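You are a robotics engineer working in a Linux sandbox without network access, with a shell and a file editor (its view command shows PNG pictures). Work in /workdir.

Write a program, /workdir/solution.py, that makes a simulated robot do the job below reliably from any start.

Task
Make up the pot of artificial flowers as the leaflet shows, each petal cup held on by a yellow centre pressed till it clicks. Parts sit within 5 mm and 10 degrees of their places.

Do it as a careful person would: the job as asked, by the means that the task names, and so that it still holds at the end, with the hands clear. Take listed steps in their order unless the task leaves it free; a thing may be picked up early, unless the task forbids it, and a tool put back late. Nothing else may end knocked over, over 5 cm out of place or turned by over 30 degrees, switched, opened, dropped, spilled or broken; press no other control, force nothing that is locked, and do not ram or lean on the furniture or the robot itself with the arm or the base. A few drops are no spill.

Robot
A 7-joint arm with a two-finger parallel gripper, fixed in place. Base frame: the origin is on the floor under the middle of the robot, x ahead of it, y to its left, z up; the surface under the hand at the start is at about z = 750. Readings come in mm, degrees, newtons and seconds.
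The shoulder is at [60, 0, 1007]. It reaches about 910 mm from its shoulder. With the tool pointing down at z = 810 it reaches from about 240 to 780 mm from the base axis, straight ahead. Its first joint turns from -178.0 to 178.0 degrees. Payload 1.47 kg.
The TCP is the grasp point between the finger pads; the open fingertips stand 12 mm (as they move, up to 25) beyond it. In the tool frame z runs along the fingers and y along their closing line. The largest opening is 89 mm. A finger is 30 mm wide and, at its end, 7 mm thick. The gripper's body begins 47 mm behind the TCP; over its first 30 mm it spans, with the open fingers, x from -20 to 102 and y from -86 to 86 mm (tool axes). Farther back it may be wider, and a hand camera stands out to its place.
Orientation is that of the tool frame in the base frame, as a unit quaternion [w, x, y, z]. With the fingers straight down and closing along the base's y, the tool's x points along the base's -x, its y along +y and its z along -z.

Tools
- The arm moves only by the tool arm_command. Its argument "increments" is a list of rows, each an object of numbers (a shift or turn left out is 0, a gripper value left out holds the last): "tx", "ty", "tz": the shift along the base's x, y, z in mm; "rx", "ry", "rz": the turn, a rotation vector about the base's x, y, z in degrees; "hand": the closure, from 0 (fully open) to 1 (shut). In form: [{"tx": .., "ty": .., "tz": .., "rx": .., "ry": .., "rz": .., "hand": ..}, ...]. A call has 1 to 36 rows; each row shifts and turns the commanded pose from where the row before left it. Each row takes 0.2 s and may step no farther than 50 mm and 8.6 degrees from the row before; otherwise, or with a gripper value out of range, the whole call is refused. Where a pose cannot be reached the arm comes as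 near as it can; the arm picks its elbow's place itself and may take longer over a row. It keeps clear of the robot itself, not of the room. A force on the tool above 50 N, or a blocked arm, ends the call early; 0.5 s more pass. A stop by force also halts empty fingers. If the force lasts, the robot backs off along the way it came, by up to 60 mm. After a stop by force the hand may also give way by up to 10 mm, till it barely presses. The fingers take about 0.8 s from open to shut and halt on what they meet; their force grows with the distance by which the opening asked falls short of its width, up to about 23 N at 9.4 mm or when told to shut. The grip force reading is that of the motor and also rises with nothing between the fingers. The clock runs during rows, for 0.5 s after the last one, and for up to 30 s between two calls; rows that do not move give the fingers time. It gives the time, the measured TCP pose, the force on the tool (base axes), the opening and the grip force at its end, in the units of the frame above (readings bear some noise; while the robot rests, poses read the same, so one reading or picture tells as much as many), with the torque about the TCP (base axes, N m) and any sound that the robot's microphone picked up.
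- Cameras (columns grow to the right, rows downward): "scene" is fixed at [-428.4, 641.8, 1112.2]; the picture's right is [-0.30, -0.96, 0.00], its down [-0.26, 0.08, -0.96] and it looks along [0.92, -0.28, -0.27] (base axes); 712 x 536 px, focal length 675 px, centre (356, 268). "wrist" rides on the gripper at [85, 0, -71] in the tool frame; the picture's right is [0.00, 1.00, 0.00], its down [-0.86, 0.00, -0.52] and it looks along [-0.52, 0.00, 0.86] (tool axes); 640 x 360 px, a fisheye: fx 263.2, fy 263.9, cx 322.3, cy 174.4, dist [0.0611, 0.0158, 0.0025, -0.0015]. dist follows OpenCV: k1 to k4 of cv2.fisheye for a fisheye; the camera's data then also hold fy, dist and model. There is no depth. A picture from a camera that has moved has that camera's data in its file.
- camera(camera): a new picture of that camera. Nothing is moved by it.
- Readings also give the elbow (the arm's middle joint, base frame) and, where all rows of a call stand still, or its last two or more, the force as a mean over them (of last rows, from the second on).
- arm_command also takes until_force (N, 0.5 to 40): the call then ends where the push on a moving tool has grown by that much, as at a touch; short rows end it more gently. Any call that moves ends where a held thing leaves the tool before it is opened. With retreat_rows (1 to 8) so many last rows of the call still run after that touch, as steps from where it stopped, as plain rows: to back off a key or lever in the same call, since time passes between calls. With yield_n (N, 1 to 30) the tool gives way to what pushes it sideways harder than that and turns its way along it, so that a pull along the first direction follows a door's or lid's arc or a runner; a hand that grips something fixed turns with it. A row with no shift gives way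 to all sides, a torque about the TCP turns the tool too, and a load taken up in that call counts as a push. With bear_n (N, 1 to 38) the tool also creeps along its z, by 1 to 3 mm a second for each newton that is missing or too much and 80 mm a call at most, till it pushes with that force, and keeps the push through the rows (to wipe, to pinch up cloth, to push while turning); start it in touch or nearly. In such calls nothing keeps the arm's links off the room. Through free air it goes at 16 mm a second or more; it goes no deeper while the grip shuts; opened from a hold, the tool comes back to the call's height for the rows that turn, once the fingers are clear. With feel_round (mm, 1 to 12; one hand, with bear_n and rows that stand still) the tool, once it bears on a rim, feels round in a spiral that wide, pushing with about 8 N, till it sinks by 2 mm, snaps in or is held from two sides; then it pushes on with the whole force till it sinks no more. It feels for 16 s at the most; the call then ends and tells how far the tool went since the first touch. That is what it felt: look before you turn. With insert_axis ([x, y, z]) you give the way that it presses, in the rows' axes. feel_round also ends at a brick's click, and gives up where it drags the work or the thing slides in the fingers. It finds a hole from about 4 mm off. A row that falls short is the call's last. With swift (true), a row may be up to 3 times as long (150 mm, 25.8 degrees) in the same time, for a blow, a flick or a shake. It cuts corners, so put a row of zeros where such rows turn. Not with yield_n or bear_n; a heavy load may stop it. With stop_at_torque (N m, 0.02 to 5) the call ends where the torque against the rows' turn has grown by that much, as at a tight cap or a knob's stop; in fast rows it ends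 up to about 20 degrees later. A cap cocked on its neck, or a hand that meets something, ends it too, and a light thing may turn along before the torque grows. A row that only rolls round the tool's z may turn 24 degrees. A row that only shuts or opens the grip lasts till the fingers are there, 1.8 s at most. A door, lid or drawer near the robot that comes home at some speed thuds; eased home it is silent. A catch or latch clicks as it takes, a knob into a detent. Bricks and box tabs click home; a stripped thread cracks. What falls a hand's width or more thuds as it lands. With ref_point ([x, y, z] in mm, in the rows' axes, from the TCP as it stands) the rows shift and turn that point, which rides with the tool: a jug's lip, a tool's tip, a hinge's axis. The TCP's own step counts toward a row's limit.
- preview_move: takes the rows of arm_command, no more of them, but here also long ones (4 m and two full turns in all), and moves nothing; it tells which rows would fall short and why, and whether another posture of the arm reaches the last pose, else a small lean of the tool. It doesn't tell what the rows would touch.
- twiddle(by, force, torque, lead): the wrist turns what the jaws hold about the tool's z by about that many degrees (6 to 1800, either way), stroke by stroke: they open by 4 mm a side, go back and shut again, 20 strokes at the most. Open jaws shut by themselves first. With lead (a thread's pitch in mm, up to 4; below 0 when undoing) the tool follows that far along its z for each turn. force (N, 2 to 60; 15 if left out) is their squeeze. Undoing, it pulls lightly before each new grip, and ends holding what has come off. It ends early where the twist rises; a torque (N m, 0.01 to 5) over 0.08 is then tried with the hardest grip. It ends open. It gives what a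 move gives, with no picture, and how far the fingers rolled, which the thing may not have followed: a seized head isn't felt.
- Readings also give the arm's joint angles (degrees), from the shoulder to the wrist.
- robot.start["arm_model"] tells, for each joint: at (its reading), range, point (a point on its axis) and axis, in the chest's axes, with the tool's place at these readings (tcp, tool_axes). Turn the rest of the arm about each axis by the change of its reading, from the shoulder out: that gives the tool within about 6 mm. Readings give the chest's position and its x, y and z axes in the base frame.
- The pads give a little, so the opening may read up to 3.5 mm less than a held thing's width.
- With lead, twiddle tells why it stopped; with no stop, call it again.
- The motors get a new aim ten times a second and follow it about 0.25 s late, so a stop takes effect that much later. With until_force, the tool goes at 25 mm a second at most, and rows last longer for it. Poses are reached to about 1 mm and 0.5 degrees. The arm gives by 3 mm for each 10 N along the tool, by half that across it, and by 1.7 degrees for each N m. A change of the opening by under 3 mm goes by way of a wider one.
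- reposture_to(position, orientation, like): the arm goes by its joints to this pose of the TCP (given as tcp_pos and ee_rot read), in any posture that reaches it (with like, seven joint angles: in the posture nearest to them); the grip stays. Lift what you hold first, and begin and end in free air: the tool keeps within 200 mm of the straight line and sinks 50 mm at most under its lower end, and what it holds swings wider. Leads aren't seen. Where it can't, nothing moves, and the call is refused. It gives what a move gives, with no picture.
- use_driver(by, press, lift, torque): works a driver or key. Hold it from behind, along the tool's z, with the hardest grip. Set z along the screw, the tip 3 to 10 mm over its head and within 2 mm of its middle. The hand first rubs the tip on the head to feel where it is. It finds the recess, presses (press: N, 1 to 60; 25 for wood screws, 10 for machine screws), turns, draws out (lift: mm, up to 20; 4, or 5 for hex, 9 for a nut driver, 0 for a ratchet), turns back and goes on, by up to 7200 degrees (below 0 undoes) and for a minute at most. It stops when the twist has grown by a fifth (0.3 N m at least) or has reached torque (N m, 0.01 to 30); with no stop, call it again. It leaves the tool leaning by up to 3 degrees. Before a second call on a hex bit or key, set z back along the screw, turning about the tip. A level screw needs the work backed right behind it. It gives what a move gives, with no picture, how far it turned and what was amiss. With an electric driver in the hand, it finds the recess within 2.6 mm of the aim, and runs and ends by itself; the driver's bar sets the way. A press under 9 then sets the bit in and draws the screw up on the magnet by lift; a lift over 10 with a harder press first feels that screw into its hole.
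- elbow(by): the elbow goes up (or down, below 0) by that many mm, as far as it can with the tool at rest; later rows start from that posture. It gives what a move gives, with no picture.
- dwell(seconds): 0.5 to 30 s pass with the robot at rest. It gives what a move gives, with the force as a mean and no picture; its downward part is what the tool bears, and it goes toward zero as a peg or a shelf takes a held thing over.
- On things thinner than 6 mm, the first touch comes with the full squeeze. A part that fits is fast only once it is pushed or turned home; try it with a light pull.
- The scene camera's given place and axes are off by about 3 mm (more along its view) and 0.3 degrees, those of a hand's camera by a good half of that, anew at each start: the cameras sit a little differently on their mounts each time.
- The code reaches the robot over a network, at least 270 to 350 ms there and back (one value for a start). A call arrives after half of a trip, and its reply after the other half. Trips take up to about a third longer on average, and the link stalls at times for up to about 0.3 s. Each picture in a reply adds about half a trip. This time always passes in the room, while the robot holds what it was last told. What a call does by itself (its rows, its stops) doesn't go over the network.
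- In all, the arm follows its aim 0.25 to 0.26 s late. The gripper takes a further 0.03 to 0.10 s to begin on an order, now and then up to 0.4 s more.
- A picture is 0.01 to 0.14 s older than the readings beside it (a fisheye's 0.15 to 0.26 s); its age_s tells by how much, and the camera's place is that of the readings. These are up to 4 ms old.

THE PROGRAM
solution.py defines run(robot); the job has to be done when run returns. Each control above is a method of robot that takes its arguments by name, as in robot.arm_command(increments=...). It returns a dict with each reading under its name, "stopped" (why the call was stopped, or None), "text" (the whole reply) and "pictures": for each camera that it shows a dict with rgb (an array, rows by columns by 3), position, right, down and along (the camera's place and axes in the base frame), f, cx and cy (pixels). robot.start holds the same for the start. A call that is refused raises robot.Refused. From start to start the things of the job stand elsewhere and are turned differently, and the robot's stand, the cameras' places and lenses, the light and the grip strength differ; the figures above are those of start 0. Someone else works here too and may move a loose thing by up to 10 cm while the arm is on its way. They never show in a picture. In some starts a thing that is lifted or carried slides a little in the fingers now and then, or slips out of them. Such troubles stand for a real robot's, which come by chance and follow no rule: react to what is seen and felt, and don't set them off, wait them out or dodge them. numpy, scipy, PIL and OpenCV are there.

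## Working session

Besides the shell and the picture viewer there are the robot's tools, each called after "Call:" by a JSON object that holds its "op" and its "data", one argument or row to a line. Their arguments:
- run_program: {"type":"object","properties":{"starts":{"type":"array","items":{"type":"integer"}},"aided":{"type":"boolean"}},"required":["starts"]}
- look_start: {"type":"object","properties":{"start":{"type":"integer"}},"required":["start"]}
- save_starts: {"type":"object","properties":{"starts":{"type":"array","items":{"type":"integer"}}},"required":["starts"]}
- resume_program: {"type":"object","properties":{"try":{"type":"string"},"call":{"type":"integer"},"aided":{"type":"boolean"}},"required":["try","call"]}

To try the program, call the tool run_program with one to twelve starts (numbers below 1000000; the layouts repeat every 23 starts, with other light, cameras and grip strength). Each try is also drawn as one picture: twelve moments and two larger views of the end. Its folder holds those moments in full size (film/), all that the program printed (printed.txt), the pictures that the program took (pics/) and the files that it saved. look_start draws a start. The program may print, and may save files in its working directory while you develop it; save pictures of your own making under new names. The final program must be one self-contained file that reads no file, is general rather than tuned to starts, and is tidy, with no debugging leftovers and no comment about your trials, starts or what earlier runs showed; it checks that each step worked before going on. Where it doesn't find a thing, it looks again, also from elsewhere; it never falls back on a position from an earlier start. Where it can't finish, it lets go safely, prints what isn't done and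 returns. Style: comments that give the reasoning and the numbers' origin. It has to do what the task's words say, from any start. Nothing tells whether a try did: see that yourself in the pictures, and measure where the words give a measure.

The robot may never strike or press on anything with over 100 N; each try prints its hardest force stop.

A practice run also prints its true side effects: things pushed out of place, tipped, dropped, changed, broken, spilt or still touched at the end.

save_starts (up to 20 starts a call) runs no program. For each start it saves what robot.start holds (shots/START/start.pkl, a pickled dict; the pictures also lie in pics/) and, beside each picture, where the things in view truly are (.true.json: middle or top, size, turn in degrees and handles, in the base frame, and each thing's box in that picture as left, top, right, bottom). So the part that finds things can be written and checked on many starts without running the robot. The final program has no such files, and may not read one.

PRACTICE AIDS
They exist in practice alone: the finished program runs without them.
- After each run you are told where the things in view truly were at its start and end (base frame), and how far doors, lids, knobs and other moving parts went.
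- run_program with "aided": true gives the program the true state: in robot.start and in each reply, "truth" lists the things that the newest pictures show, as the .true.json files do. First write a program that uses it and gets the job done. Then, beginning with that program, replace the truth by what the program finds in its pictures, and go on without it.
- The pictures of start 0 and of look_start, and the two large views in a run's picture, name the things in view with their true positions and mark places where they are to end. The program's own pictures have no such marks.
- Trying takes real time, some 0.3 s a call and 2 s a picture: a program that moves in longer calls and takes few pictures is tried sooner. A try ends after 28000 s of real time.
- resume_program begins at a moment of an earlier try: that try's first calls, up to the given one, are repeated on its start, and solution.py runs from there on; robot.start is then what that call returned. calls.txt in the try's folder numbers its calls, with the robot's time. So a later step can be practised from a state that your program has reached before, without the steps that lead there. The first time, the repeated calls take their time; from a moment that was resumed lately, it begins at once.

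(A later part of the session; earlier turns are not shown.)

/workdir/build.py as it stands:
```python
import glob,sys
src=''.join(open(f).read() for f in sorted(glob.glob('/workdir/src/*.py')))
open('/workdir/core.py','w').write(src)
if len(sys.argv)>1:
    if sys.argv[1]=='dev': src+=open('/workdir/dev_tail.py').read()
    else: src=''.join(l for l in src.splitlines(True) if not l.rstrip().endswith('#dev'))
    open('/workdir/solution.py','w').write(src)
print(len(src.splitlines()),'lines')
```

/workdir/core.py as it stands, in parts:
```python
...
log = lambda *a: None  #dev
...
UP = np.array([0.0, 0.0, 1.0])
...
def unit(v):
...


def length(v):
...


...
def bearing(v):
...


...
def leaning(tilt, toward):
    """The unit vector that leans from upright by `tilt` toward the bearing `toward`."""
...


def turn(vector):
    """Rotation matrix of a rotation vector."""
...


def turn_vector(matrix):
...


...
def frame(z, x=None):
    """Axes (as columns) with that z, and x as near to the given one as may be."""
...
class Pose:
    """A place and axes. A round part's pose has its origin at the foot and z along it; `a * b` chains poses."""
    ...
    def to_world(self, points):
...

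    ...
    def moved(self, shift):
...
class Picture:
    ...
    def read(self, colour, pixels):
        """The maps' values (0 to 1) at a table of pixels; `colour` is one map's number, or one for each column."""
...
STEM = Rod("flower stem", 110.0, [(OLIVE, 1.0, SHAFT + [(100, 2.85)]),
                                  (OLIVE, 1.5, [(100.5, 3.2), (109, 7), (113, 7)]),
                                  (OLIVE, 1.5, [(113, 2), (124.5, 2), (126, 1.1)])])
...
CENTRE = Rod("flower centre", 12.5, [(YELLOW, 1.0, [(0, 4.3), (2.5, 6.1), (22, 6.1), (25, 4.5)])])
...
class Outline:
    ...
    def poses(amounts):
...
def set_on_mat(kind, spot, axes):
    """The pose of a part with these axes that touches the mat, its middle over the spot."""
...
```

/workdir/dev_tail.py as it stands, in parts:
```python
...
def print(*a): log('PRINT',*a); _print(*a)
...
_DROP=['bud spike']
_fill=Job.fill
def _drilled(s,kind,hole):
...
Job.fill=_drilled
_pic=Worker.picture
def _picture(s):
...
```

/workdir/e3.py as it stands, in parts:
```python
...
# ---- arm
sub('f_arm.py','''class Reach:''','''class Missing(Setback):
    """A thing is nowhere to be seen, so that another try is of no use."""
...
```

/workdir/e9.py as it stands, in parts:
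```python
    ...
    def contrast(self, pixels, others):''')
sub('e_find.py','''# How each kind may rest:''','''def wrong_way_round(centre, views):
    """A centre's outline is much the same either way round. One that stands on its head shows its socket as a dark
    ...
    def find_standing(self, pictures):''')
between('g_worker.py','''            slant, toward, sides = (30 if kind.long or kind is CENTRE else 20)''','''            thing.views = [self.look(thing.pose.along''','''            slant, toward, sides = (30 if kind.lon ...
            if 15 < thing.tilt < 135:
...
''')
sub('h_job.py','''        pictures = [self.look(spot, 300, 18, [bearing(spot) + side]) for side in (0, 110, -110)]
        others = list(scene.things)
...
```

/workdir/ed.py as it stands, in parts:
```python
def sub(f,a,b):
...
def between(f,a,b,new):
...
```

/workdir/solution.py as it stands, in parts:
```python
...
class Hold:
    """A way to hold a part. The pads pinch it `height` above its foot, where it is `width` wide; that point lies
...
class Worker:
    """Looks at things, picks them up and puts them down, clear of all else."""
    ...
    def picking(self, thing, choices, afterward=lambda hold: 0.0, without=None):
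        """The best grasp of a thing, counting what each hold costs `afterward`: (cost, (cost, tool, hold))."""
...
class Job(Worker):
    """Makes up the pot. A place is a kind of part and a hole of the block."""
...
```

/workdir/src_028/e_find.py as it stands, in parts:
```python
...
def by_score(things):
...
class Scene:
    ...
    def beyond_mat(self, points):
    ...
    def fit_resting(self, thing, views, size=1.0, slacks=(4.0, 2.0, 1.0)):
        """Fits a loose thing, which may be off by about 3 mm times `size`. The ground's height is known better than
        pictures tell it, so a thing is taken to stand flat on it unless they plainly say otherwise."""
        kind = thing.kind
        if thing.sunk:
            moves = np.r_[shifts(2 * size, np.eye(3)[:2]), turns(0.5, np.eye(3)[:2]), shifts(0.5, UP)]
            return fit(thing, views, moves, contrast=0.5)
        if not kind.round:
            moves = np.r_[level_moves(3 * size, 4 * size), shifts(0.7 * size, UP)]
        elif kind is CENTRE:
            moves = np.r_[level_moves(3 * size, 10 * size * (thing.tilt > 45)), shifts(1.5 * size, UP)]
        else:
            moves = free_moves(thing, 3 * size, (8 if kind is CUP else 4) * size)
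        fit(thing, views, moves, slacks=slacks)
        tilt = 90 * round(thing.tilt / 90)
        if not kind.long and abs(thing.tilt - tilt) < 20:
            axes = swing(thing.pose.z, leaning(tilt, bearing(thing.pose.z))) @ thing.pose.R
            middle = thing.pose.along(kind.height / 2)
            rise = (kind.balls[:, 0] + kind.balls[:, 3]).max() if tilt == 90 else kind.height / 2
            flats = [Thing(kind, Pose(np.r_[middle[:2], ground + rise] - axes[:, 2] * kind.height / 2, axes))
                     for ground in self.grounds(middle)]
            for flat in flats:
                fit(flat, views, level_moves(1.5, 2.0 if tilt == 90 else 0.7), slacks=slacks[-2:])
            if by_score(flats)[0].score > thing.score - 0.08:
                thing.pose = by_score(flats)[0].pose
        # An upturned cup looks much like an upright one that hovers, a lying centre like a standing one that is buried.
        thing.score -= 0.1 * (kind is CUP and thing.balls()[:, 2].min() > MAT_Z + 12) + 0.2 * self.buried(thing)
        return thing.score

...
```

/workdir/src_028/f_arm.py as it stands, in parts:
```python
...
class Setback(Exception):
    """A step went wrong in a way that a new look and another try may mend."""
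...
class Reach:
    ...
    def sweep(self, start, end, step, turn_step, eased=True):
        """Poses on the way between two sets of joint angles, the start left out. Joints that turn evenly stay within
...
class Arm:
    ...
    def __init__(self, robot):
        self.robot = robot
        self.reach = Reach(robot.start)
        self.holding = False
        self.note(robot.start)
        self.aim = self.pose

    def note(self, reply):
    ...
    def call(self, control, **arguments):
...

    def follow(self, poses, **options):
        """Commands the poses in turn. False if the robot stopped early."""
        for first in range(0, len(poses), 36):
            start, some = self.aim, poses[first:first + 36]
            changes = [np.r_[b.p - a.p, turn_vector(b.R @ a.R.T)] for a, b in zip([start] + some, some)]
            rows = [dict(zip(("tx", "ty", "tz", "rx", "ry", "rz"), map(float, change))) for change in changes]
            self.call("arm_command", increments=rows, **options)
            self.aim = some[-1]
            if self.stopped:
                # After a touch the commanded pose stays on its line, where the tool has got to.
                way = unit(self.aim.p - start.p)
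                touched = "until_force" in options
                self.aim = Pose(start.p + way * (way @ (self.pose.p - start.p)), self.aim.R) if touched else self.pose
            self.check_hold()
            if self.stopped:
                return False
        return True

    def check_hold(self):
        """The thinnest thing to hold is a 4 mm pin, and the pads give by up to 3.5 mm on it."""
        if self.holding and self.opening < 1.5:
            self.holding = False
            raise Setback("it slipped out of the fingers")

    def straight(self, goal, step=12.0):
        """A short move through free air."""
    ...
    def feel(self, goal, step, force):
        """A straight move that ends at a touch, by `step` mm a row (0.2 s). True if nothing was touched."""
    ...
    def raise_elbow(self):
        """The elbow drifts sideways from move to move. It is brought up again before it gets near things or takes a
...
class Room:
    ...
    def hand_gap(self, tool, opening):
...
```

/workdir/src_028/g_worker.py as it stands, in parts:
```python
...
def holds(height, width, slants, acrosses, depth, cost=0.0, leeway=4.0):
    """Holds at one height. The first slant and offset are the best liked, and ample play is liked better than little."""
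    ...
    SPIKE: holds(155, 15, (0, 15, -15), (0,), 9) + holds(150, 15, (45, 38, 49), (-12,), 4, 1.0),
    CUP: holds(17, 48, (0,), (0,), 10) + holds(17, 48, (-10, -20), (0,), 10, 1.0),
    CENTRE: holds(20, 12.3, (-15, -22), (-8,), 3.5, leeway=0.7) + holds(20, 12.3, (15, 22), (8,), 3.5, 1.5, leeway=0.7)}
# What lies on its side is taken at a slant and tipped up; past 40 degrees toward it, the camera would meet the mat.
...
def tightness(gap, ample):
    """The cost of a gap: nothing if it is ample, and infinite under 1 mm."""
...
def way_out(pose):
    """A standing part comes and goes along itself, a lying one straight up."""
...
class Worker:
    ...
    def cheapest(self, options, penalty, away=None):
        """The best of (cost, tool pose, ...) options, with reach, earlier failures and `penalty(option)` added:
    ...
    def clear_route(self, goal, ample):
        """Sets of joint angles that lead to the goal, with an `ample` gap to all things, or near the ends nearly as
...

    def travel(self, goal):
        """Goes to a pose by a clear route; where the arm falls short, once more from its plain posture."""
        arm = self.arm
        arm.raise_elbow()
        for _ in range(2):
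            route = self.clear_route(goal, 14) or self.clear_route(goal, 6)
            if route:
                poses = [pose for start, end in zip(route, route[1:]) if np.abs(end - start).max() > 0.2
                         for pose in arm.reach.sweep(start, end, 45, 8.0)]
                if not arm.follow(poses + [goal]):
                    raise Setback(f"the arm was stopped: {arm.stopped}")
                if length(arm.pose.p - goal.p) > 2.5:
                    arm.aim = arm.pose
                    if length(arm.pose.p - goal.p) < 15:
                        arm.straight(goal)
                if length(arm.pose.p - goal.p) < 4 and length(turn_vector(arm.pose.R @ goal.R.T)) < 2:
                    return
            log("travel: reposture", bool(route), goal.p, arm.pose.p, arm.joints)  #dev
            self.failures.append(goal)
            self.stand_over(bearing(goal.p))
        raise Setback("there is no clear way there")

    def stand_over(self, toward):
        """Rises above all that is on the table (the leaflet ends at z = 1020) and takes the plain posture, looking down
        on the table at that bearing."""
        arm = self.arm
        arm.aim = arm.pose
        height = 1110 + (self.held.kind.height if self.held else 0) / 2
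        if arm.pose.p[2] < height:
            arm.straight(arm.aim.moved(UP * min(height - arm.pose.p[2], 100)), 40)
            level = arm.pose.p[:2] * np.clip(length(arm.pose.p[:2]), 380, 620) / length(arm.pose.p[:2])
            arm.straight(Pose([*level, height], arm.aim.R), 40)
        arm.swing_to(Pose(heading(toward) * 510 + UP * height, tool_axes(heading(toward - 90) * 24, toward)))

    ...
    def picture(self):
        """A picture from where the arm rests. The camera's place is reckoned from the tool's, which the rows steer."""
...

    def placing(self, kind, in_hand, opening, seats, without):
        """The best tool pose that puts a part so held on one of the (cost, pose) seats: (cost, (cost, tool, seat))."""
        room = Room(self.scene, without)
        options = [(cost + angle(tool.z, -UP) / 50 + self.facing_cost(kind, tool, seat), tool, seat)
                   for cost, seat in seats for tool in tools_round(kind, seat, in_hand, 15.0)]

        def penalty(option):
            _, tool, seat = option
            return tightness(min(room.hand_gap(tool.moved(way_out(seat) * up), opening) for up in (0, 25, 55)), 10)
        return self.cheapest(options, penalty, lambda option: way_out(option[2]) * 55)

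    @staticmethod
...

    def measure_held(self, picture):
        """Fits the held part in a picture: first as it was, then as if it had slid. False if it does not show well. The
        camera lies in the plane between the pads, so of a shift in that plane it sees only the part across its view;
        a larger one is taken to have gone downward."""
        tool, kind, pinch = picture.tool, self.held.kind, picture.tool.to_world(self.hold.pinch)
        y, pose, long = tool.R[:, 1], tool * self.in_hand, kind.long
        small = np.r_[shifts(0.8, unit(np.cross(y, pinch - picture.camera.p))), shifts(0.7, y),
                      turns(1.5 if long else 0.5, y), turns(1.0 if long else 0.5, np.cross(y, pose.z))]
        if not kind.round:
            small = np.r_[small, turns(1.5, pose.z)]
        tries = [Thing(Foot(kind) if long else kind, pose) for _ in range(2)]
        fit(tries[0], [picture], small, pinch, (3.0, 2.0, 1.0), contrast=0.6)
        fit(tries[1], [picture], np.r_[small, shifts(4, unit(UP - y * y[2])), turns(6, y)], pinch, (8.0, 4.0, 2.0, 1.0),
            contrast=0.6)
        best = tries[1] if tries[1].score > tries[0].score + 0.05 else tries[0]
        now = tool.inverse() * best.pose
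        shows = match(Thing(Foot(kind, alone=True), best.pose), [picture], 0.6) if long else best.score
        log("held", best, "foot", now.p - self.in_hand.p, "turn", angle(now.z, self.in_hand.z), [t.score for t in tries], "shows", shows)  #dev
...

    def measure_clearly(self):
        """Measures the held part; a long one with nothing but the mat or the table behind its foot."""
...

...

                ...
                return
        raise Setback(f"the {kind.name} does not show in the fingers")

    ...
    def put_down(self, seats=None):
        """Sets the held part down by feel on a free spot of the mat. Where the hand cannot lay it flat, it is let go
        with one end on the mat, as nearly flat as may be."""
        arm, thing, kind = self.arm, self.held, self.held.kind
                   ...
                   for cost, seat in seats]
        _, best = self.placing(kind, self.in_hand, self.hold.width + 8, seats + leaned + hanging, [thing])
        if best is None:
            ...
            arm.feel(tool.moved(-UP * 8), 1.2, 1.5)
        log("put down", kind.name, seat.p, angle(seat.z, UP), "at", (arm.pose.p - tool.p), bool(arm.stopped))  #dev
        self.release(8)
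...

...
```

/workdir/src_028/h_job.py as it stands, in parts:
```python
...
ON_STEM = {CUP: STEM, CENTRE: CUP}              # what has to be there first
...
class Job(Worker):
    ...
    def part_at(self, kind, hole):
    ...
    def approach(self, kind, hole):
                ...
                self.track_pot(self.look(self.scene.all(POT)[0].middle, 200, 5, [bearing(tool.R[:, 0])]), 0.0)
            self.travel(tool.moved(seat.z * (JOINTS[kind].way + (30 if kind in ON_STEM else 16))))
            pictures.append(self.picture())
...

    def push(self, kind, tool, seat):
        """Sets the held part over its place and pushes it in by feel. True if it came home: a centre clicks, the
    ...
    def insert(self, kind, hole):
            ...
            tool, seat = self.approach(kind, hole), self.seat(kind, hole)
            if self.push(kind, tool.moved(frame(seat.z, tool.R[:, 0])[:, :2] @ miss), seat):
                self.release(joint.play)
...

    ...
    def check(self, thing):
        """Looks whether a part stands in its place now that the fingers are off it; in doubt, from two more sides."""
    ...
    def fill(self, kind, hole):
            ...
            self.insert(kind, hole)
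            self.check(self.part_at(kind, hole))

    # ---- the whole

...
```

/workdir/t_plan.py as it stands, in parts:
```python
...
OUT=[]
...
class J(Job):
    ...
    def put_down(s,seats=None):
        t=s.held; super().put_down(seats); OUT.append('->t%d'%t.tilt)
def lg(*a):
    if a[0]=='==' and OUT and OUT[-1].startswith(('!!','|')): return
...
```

```bash
cd /workdir && cat > e10.py <<'E'
from ed import *
# ---- wary moves
sub('f_arm.py','''        self.holding = False
        self.note(robot.start)''','''        self.holding = False
        self.wary = False               # the room or the held part is not as known, so that every move goes by feel
        self.note(robot.start)''')
between('f_arm.py','''    def follow(self, poses, **options):''','''    def check_hold(self):''','''    def follow(self, poses, until_force=None):
        """Commands the poses in turn. False if the robot stopped early."""
        limit = {"until_force": until_force or 6} if until_force or self.wary else {}
        for first in range(0, len(poses), 36):
            start, some = self.aim, poses[first:first + 36]
            changes = [np.r_[b.p - a.p, turn_vector(b.R @ a.R.T)] for a, b in zip([start] + some, some)]
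            rows = [dict(zip(("tx", "ty", "tz", "rx", "ry", "rz"), map(float, change))) for change in changes]
            self.call("arm_command", increments=rows, **limit)
            self.aim = some[-1]
            if self.stopped:
                # After a touch the commanded pose stays on its line, where the tool has got to.
                way = unit(self.aim.p - start.p)
                on_line = Pose(start.p + way * (way @ (self.pose.p - start.p)), self.aim.R)
                self.aim = on_line if until_force else self.pose
            self.check_hold()
            if self.stopped:
                self.wary = self.wary or not until_force
                return False
        return True

''')
between('g_worker.py','''    def travel(self, goal):''','''    def stand_over(self''','''    def travel(self, goal):
        """Goes to a pose by a clear route; where the arm falls short or meets something, once more from high above."""
        arm = self.arm
        arm.raise_elbow()
        for _ in range(2):
            route = self.clear_route(goal, 14) or self.clear_route(goal, 6)
            if route and arm.follow([pose for start, end in zip(route, route[1:]) if np.abs(end - start).max() > 0.2
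                                     for pose in arm.reach.sweep(start, end, 45, 8.0)] + [goal]):
                if length(arm.pose.p - goal.p) > 2.5:
                    arm.aim = arm.pose
                    if length(arm.pose.p - goal.p) < 15:
                        arm.straight(goal)
                if length(arm.pose.p - goal.p) < 4 and length(turn_vector(arm.pose.R @ goal.R.T)) < 2:
                    return
            log("travel: reposture", bool(route), goal.p, arm.pose.p, arm.joints)  #dev
            self.failures.append(goal)
            self.stand_over(bearing(goal.p))
        raise Setback("there is no clear way there")

''')
# ---- a stem caught by its pin
sub('g_worker.py','''    def measure_held(self, picture):''','''    def caught_by_pin(self):
        """Fingers that have shut by 5 mm more on a stem have let its head through. They are then on its pin, which
        takes a slide of 15 to 24 mm. True if that has newly happened."""
        if self.held.kind is not STEM or self.arm.opening > self.hold.width - 5:
            return False
        log("by the pin", self.arm.opening)  #dev
        self.hold, self.in_hand = copy.copy(self.hold), self.in_hand * Pose(-UP * 19)
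        self.hold.width = self.arm.opening
        return True

    def measure_held(self, picture):''')
sub('g_worker.py','''        tool, kind, pinch = picture.tool, self.held.kind, picture.tool.to_world(self.hold.pinch)
''','''        self.caught_by_pin()
        tool, kind, pinch = picture.tool, self.held.kind, picture.tool.to_world(self.hold.pinch)
''')
sub('g_worker.py','''        raise Setback(f"the {kind.name} does not show in the fingers")''','''        arm.wary = True
        raise Setback(f"the {kind.name} does not show in the fingers")''')
sub('g_worker.py','''    def placing(self, kind, in_hand, opening, seats, without):
        """The best tool pose that puts a part so held on one of the (cost, pose) seats: (cost, (cost, tool, seat))."""''','''    def placing(self, kind, in_hand, opening, seats, without, rise=55.0):
        """The best tool pose that puts a part so held on one of the (cost, pose) seats, coming from `rise` above it:
        (cost, (cost, tool, seat))."""''')
sub('g_worker.py','''            return tightness(min(room.hand_gap(tool.moved(way_out(seat) * up), opening) for up in (0, 25, 55)), 10)
        return self.cheapest(options, penalty, lambda option: way_out(option[2]) * 55)''','''            return tightness(min(room.hand_gap(tool.moved(way_out(seat) * up), opening)
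                                 for up in np.arange(0, rise + 1, 27.5)), 10)
        return self.cheapest(options, penalty, lambda option: way_out(option[2]) * rise)''')
sub('g_worker.py','''        with one end on the mat, as nearly flat as may be."""''','''        with one end on the mat, as nearly flat as may be. One that may stick out anywhere is felt down from its whole
        length above."""''')
between('g_worker.py','''        _, best = self.placing(kind, self.in_hand, self.hold.width + 8, seats + leaned + hanging, [thing])''','''        log("put down"''','''        rise = 24 + kind.height * arm.wary
        _, best = self.placing(kind, self.in_hand, self.hold.width + 8, seats + leaned + hanging, [thing], max(rise, 55))
        if best is None:
            raise Setback(f"there is no free spot for the {kind.name}")
        _, tool, seat = best
        if arm.wary:
            self.stand_over(bearing(arm.pose.p))
        self.travel(tool.moved(UP * rise))
        if arm.feel(tool.moved(UP * 7), 4, 2):
            arm.feel(tool.moved(-UP * 8), 1.2, 1.5)
''')
sub('h_job.py','''(30 if kind in ON_STEM else 16))))''','''(30 if kind in ON_STEM else 22))))''')
sub('h_job.py','''            if self.push(kind, tool.moved(frame(seat.z, tool.R[:, 0])[:, :2] @ miss), seat):''','''            if self.caught_by_pin():
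                self.measure_clearly()
            elif self.push(kind, tool.moved(frame(seat.z, tool.R[:, 0])[:, :2] @ miss), seat):''')
sub('h_job.py','''            self.check(self.part_at(kind, hole))
''','''            self.check(self.part_at(kind, hole))
            self.arm.wary = False
''')
# ---- holds
sub('g_worker.py','''holds(17, 48, (0,), (0,), 10) + holds(17, 48, (-10, -20), (0,), 10, 1.0),''','''holds(17, 48, (0,), (0,), 10) + holds(17, 48, (0, -10, -20), (0,), 7, 0.7),''')
sub('g_worker.py','''    CENTRE: holds(20, 12.3, (-15, -22), (-8,), 3.5, leeway=0.7) + holds(20, 12.3, (15, 22), (8,), 3.5, 1.5, leeway=0.7)}''','''    CENTRE: holds(18, 12.3, (-24, -30), (-9,), 4, leeway=0.7) + holds(18, 12.3, (24,), (9,), 4, 1.5, leeway=0.7)
    + holds(20, 12.3, (-15,), (-8,), 3.5, 1.5, leeway=0.7) + holds(20, 12.3, (15,), (8,), 3.5, 3.0, leeway=0.7)}''')
# ---- tilted at the mat's edge
sub('e_find.py','''            if by_score(flats)[0].score > thing.score - 0.08:''','''            if by_score(flats)[0].score > thing.score - (0.03 if abs(self.beyond_mat(middle)) < 16 else 0.08):''')
sub('e_find.py','''so a thing is taken to stand flat on it unless they plainly say otherwise."""''','''so a thing is taken to stand flat on it unless they plainly say otherwise; at the mat's edge,
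        where it may lean, less is enough."""''')
E
python e10.py && python build.py && grep -n "follow(" src/*.py | cut -c1-150 && (timeout 560 python t_plan.py 0 1 2 3 4 5 6 7 8 9 10 > /tmp/p1.txt 2>&1 & timeout 560 python t_plan.py 11 12 13 14 15 16 17 18 19 20 21 22 > /tmp/p2.txt 2>&1; wait; cat /tmp/p1.txt /tmp/p2.txt | sed -E 's/ \|blo.*\|ste[^|]*\|cup/ |cup/' | cut -c1-250)
```

```text
2188 lines
src/f_arm.py:124:    def follow(self, poses, until_force=None):
src/f_arm.py:152:        if not self.follow(leg(self.aim, goal, step, 5.0)):
src/f_arm.py:157:        return self.follow(leg(self.aim, goal, step, 2.0, eased=False), until_force=force)
src/f_arm.py:167:            self.follow([goal])
src/g_worker.py:170:            if route and arm.follow([pose for start, end in zip(route, route[1:]) if np.abs(end - start).max() > 0.2
src/g_worker.py:373:        if arm.follow(way, until_force=3):
0 cpu 26 robot 864 |cup 3.4 (17, -10, 0) |cup 0.7 |cup 0.7 |cup 5.0 (17, -20, 0) R14/5 |cen 2.4 (18, 24, 9) |cen 1.9 |cen 2.1 (18, 24, 9) |cen 1.9 |spi 0.0
1 cpu 30 robot 958 |cup 0.7 R14/5 |cup 0.7 |cup 0.9 |cup 2.3 (17, -10, 0) |cen 2.0 |cen 1.9 |cen 1.9 |cen 2.0 |spi 0.1
2 cpu 41 robot 836 |cup 0.9 |cup 0.7 |cup 2.8 (17, -10, 0) |cup !!Setback: none. 2.2 |cen 1.9 |cen 2.1 (18, 24, 9) |spi 0.0 |cup !!Setback: none.
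3 cpu 30 robot 934 |cup 0.7 |cup 0.7 |cup 0.7 |cup 8.7 SHIFT1.4/23 (17, 15, 0) ->t0 0.7 |cen 2.3 (18, 24, 9) |cen 1.9 |cen 2.0 |cen 2.1 |spi 0.1
4 cpu 38 robot 957 |cup 3.2 (17, -10, 0) |cup 0.7 |cup 0.7 |cup 2.4 (17, -10, 0) R14/6 |cen 2.2 (18, 24, 9) |cen 1.9 |cen 2.0 |cen 2.0 |spi 0.1
5 cpu 51 robot 935 |cup 3.9 (17, -20, 0) |cup 0.7 |cup 1.6 |cup 7.8 (17, -10, 0) |cen 2.6 (18, 24, 9) |cen 1.9 |cen 2.1 (18, 24, 9) |cen 2.0 |spi 0.0
11 cpu 38 robot 915 |cup 2.8 (17, -10, 0) |cup 1.2 |cup 1.3 |cup 3.3 (17, -10, 0) |cen 2.1 (18, 24, 9) |cen 1.9 |cen 1.9 |cen 2.1 (18, 24, 9) |spi 0.0
12 cpu 28 robot 883 |cup 3.1 (17, -10, 0) |cup 0.7 |cup 1.6 |cup 2.2 (17, -10, 0) R14/5 |cen 2.1 (18, 24, 9) |cen 2.1 |cen 1.9 |cen 1.9 |spi 0.0
13 cpu 43 robot 983 |cup 3.8 (17, -20, 0) |cup 0.7 |cup 0.8 |cup 3.1 (17, -10, 0) R14/5 |cen 2.3 (18, 24, 9) |cen 2.0 |cen 2.0 |cen R14/6 1.9 |spi 0.1
14 cpu 18 robot 877 |cup 0.7 |cup 0.7 |cup 1.1 |cup 2.8 |cen 1.9 |cen 2.0 |cen 1.9 |cen 2.4 |spi 0.1
15 cpu 36 robot 940 |cup 0.9 |cup 0.7 |cup R14/5 2.6 (17, -10, 0) |cup 3.3 (17, -20, 0) R14/5 |cen 2.1 |cen 1.9 |cen 2.1 (18, 24, 9) |cen 2.1 |spi 0.1
16 cpu 29 robot 906 |cup 3.9 (17, -20, 0) |cup 0.7 |cup 0.7 |cup 1.3 |cen 2.6 (18, 24, 9) |cen 1.9 |cen 2.1 (18, 24, 9) |cen 2.1 |spi 0.1
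17 cpu 43 robot 987 |cup 2.8 (17, -10, 0) |cup 3.0 (17, -10, 0) |cup 0.7 |cup 0.7 |cen 2.2 |cen 2.1 (18, 24, 9) |cen 1.9 |cen inf SHIFT4.3/39 (20, 28, -11.5) ->t0 1.9 R14/6 |spi 0.0
```

```bash
cd /workdir; ps aux --sort=-%cpu | head -4 | cut -c1-150; (time timeout 280 python t_plan.py 6 > /tmp/p1.txt 2>&1) 2>&1 | grep real & (time timeout 280 python t_plan.py 18 > /tmp/p2.txt 2>&1) 2>&1 | grep real; wait; cat /tmp/p1.txt /tmp/p2.txt | sed -E 's/ \|blo.*\|ste[^|]*\|cup/ |cup/' | cut -c1-350
```

```text
USER       PID %CPU %MEM    VSZ   RSS TTY      STAT START   TIME COMMAND
root      7984  0.5  0.0      0     0 ?        I    01:33   0:39 [kdamond.0]
root         1  0.4  0.3  66976 14252 ?        S<Ll Dec22   3:20 /process_api --firecracker-init --addr 0.0.0.0:2024 --max-ws-buffer-size 32768 --bloc
real	4m40.012s
real	4m40.013s
```

```bash
cd /workdir && cat > t_hang.py <<'E'
import sys,faulthandler,threading,time,os
faulthandler.dump_traceback_later(70)
import runpy,builtins
src=open('t_plan.py').read().replace("OUT=[]","OUT=[]\nimport threading,os\ndef _d(): time.sleep(71); print(' '.join(OUT)[-700:],flush=True); os._exit(0)\nthreading.Thread(target=_d,daemon=True).start()")
exec(compile(src,'t_plan.py','exec'))
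E
(python t_hang.py 6 > /tmp/p1.txt 2>&1 & python t_hang.py 18 > /tmp/p2.txt 2>&1; wait; cat /tmp/p1.txt /tmp/p2.txt | grep -v "threading\|site-pack" | cut -c1-720)
```

```text
Timeout (0:01:10)!
Thread 0x00007fe3549936c0 (most recent call first):
  File "t_plan.py", line 22 in _d

Thread 0x00007fe370566780 (most recent call first):
  File "/workdir/core.py", line 1202 in hand_gap
  File "/workdir/core.py", line 1495 in <genexpr>
  File "/workdir/core.py", line 1495 in penalty
  File "/workdir/core.py", line 1326 in cheapest
  File "/workdir/core.py", line 1497 in placing
  File "/workdir/core.py", line 1999 in shifting
  File "/workdir/core.py", line 1522 in penalty
  File "/workdir/core.py", line 1326 in cheapest
  File "/workdir/core.py", line 1524 in picking
  File "/workdir/core.py", line 2017 in fetch
  File "/workdir/core.py", line 2137 in fill
  File "/workdir/core.py", line 2151 in persist
  File "/workdir/core.py", line 2174 in make_up
  File "t_plan.py", line 68 in <module>
  File "/workdir/t_hang.py", line 5 in <module>
|blo 0.2  |spr 1.2  |spr 1.6  |spr 2.6 (96, 55, 9) |spr inf SHIFT1.0/16 (36, -77, 11) ->t78 1.1  |ste 0.9  |ste 0.7  |ste 0.6  |ste 0.6  |cup 3.1 (17, -10, 0) |cup 0.7  |cup 3.0 (17, -10, 0) |cup 3.4 (17, -10, 0) |cen 2.6 (18, 24, 9) |cen 1.9  |cen 2.1 (18, 24, 9) |cen inf SHIFT13.9/39 (12, -120, -11.5) ->t124 inf SHIFT12.7/39 (7, -160, -8) ->t124 inf SHIFT12.8/39 (7, -160, -8) ->t124 inf SHIFT12.7/39 (7, -160, -8) ->t124 inf SHIFT12.8/39 (7, -160, -8)
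Timeout (0:01:10)!
Thread 0x00007fcd40e8d6c0 (most recent call first):
  File "t_plan.py", line 22 in _d

Thread 0x00007fcd5cb4e780 (most recent call first):
  File "/workdir/core.py", line 110 in to_local
  File "/workdir/core.py", line 1199 in hand_gap
  File "/workdir/core.py", line 1518 in penalty
  File "/workdir/core.py", line 1326 in cheapest
  File "/workdir/core.py", line 1524 in picking
  File "/workdir/core.py", line 1544 in free_seats
  File "/workdir/core.py", line 2016 in fetch
  File "/workdir/core.py", line 2137 in fill
  File "/workdir/core.py", line 2151 in persist
  File "/workdir/core.py", line 2174 in make_up
  File "t_plan.py", line 68 in <module>
  File "/workdir/t_hang.py", line 5 in <module>
|blo 0.2  |spr 1.3  |spr 1.9  |spr 5.9 (96, 65, 9) |spr 6.3 (96, 65, 9) |ste 1.9 (110, 15, 0) |ste 0.9 (110, 15, 0) |ste 1.0 (110, 15, 0) |ste 1.1 (110, 15, 0) |cup 3.9 (17, -20, 0) |cup 0.7  |cup 0.7  |cup 0.8  |cen 2.4 (18, 24, 9) |cen 1.9  |cen 2.1 (18, 24, 9) |cen inf SHIFT13.7/39 (12, -120, -11.5) ->t124 inf SHIFT12.7/39 (7, -160, -8) ->t124 inf SHIFT12.7/39 (7, -160, -8) ->t124 inf SHIFT12.7/39 (7, -160, -8) ->t124 inf SHIFT12.9/39 (7, -160, -8) ->t124 inf
```

```bash
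cd /workdir && python - <<'E'
s=open('t_plan.py').read()
s=s.replace("OUT.append('->t%d'%t.tilt)","OUT.append('->t%d'%t.tilt)\n        if t.kind is CENTRE and t.tilt>100: t.pose=set_on_mat(CENTRE,t.middle,frame(leaning(90,bearing(t.pose.z)),UP))")
open('t_plan.py','w').write(s)
E
(timeout 560 python t_plan.py 6 7 8 9 10 > /tmp/p1.txt 2>&1 & timeout 560 python t_plan.py 18 19 20 21 22 > /tmp/p2.txt 2>&1; wait; cat /tmp/p1.txt /tmp/p2.txt | sed -E 's/ \|blo.*\|ste[^|]*\|cup/ |cup/' | cut -c1-290)
```

```text
6 cpu 46 robot 1014 |cup 3.1 (17, -10, 0) |cup 0.7 |cup 3.0 (17, -10, 0) |cup 3.4 (17, -10, 0) |cen 2.6 (18, 24, 9) |cen 1.9 |cen 2.1 (18, 24, 9) |cen inf SHIFT13.9/39 (12, -120, -11.5) ->t124 inf SHIFT5.5/39 (20, 28, -11.5) R14/5 R14/6 ->t0 2.1 (18, 24, 9) |spi 0.1
7 cpu 45 robot 1072 |cup 0.7 R14/5 |cup 0.7 |cup 2.6 R14/6 |cup inf SHIFT1.3/23 (17, 15, 0) ->t0 0.9 |cen 1.9 R14/5 |cen 2.0 |cen 1.9 |cen 2.3 |spi 0.1
8 cpu 92 robot 1049 |cup 0.9 |cup 0.7 |cup 1.1 |cup 2.6 (17, -10, 0) R14/5 |cen 2.3 (18, 24, 9) |cen 1.9 |cen 2.2 (18, 24, 9) R14
9 cpu 84 robot 1003 |cup 1.9 |cup 0.7 |cup 0.7 |cup 2.1 |cen 2.6 |cen 1.9 |cen 2.1 (18, 24, 9) |cen 1.9 |spi 0.1
10 cpu 32 robot 941 |cup 3.8 (17, -20, 0) |cup 3.1 (17, -10, 0) |cup 1.7 |cup R14/5 inf SHIFT1.4/23 (17, 15, 0) ->t0 0.7 |cen 2.1 (18, 24, 9) |cen 2.1 (18, 24, 9) |cen 2.0 |cen 2.0 |spi 0.0 R14/5
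18 cpu 44 robot 947 |cup 3.9 (17, -20, 0) |cup 0.7 |cup 0.7 |cup 0.8 |cen 2.4 (18, 24, 9) |cen 1.9 |cen 2.1 (18, 24, 9) |cen inf SHIFT13.7/39 (12, -120, -11.5) ->t124 inf SHIFT4.9/39 (20, 28, -11.5) R14/5 R14/6 ->t0 1.9 |spi 0.1
19 cpu 31 robot 937 |cup 3.1 (17, -10, 0) |cup 0.7 |cup 0.8 |cup 2.2 (17, -10, 0) |cen 2.3 (18, 24, 9) |cen 1.9 |cen 2.0 |cen 1.9 |spi 0.1
20 cpu 43 robot 977 |cup 3.1 (17, -10, 0) |cup 0.7 |cup 0.7 |cup 4.7 (17, -20, 0) |cen 2.3 (18, 24, 9) |cen 1.9 |cen 2.0 |cen 1.9 |spi 0.1
21 cpu 35 robot 957 |cup R14/5 0.7 |cup 0.7 |cup 0.7 |cup 0.7 |cen 2.1 (18, 24, 9) |cen 2.0 |cen 2.0 |cen 2.1 (18, 24, 9) |spi 0.0
22 cpu 49 robot 1028 |cup 0.7 |cup 0.8 |cup 0.7 |cup R14/5 inf SHIFT2.8/23 (17, 15, 0) ->t0 1.0 |cen 1.9 |cen 2.1 |cen 2.0 |cen inf SHIFT7.6/39 (20, 35, -11.5) ->t0 2.4 (18, 24, 9) |spi 0.1
```

```bash
cd /workdir && cp dev_tail.py dev_tail_027.txt && python - <<'E'
s=open('dev_tail.py').read()
a=s.index("_fill=Job.fill"); b=s.index("_pic=Worker.picture")
s=s[:a]+'''_grasp=Worker.grasp
def _drilled(s,thing,tool,hold):
    if 'truth' in s.robot.start and thing.kind is STEM and thing.sunk:
        if not hasattr(s,'drills'):
            s.rng=np.random.default_rng(int(s.robot.start['pictures']['wrist']['rgb'].sum())+1)
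            s.drills=[None]*int(s.rng.integers(2))+[0,s.rng.choice([-40,-60,30])]
        d=s.drills.pop(0) if s.drills else None
        if d is not None:
            slant=hold.name[1] if d==0 else d
            h=Hold(s.rng.uniform(127.5,132) if d==0 else 122,4.5,slant,0 if d==0 else -10*np.sign(d),12 if d==0 else 4,14,0,4)
            best=s.picking(thing,[h])[1]
            if best:
                _grasp(s,thing,*best[1:]); log('INJECT pin',d,h.height,s.arm.opening)
                s.hold,s.in_hand=hold,hold.pose
                return
    return _grasp(s,thing,tool,hold)
Worker.grasp=_drilled
'''+s[b:]
open('dev_tail.py','w').write(s)
E
python build.py dev && rm -rf src_029 && cp -r src src_029 && python -c "import ast;ast.parse(open('solution.py').read())"
```

```text
2259 lines
```

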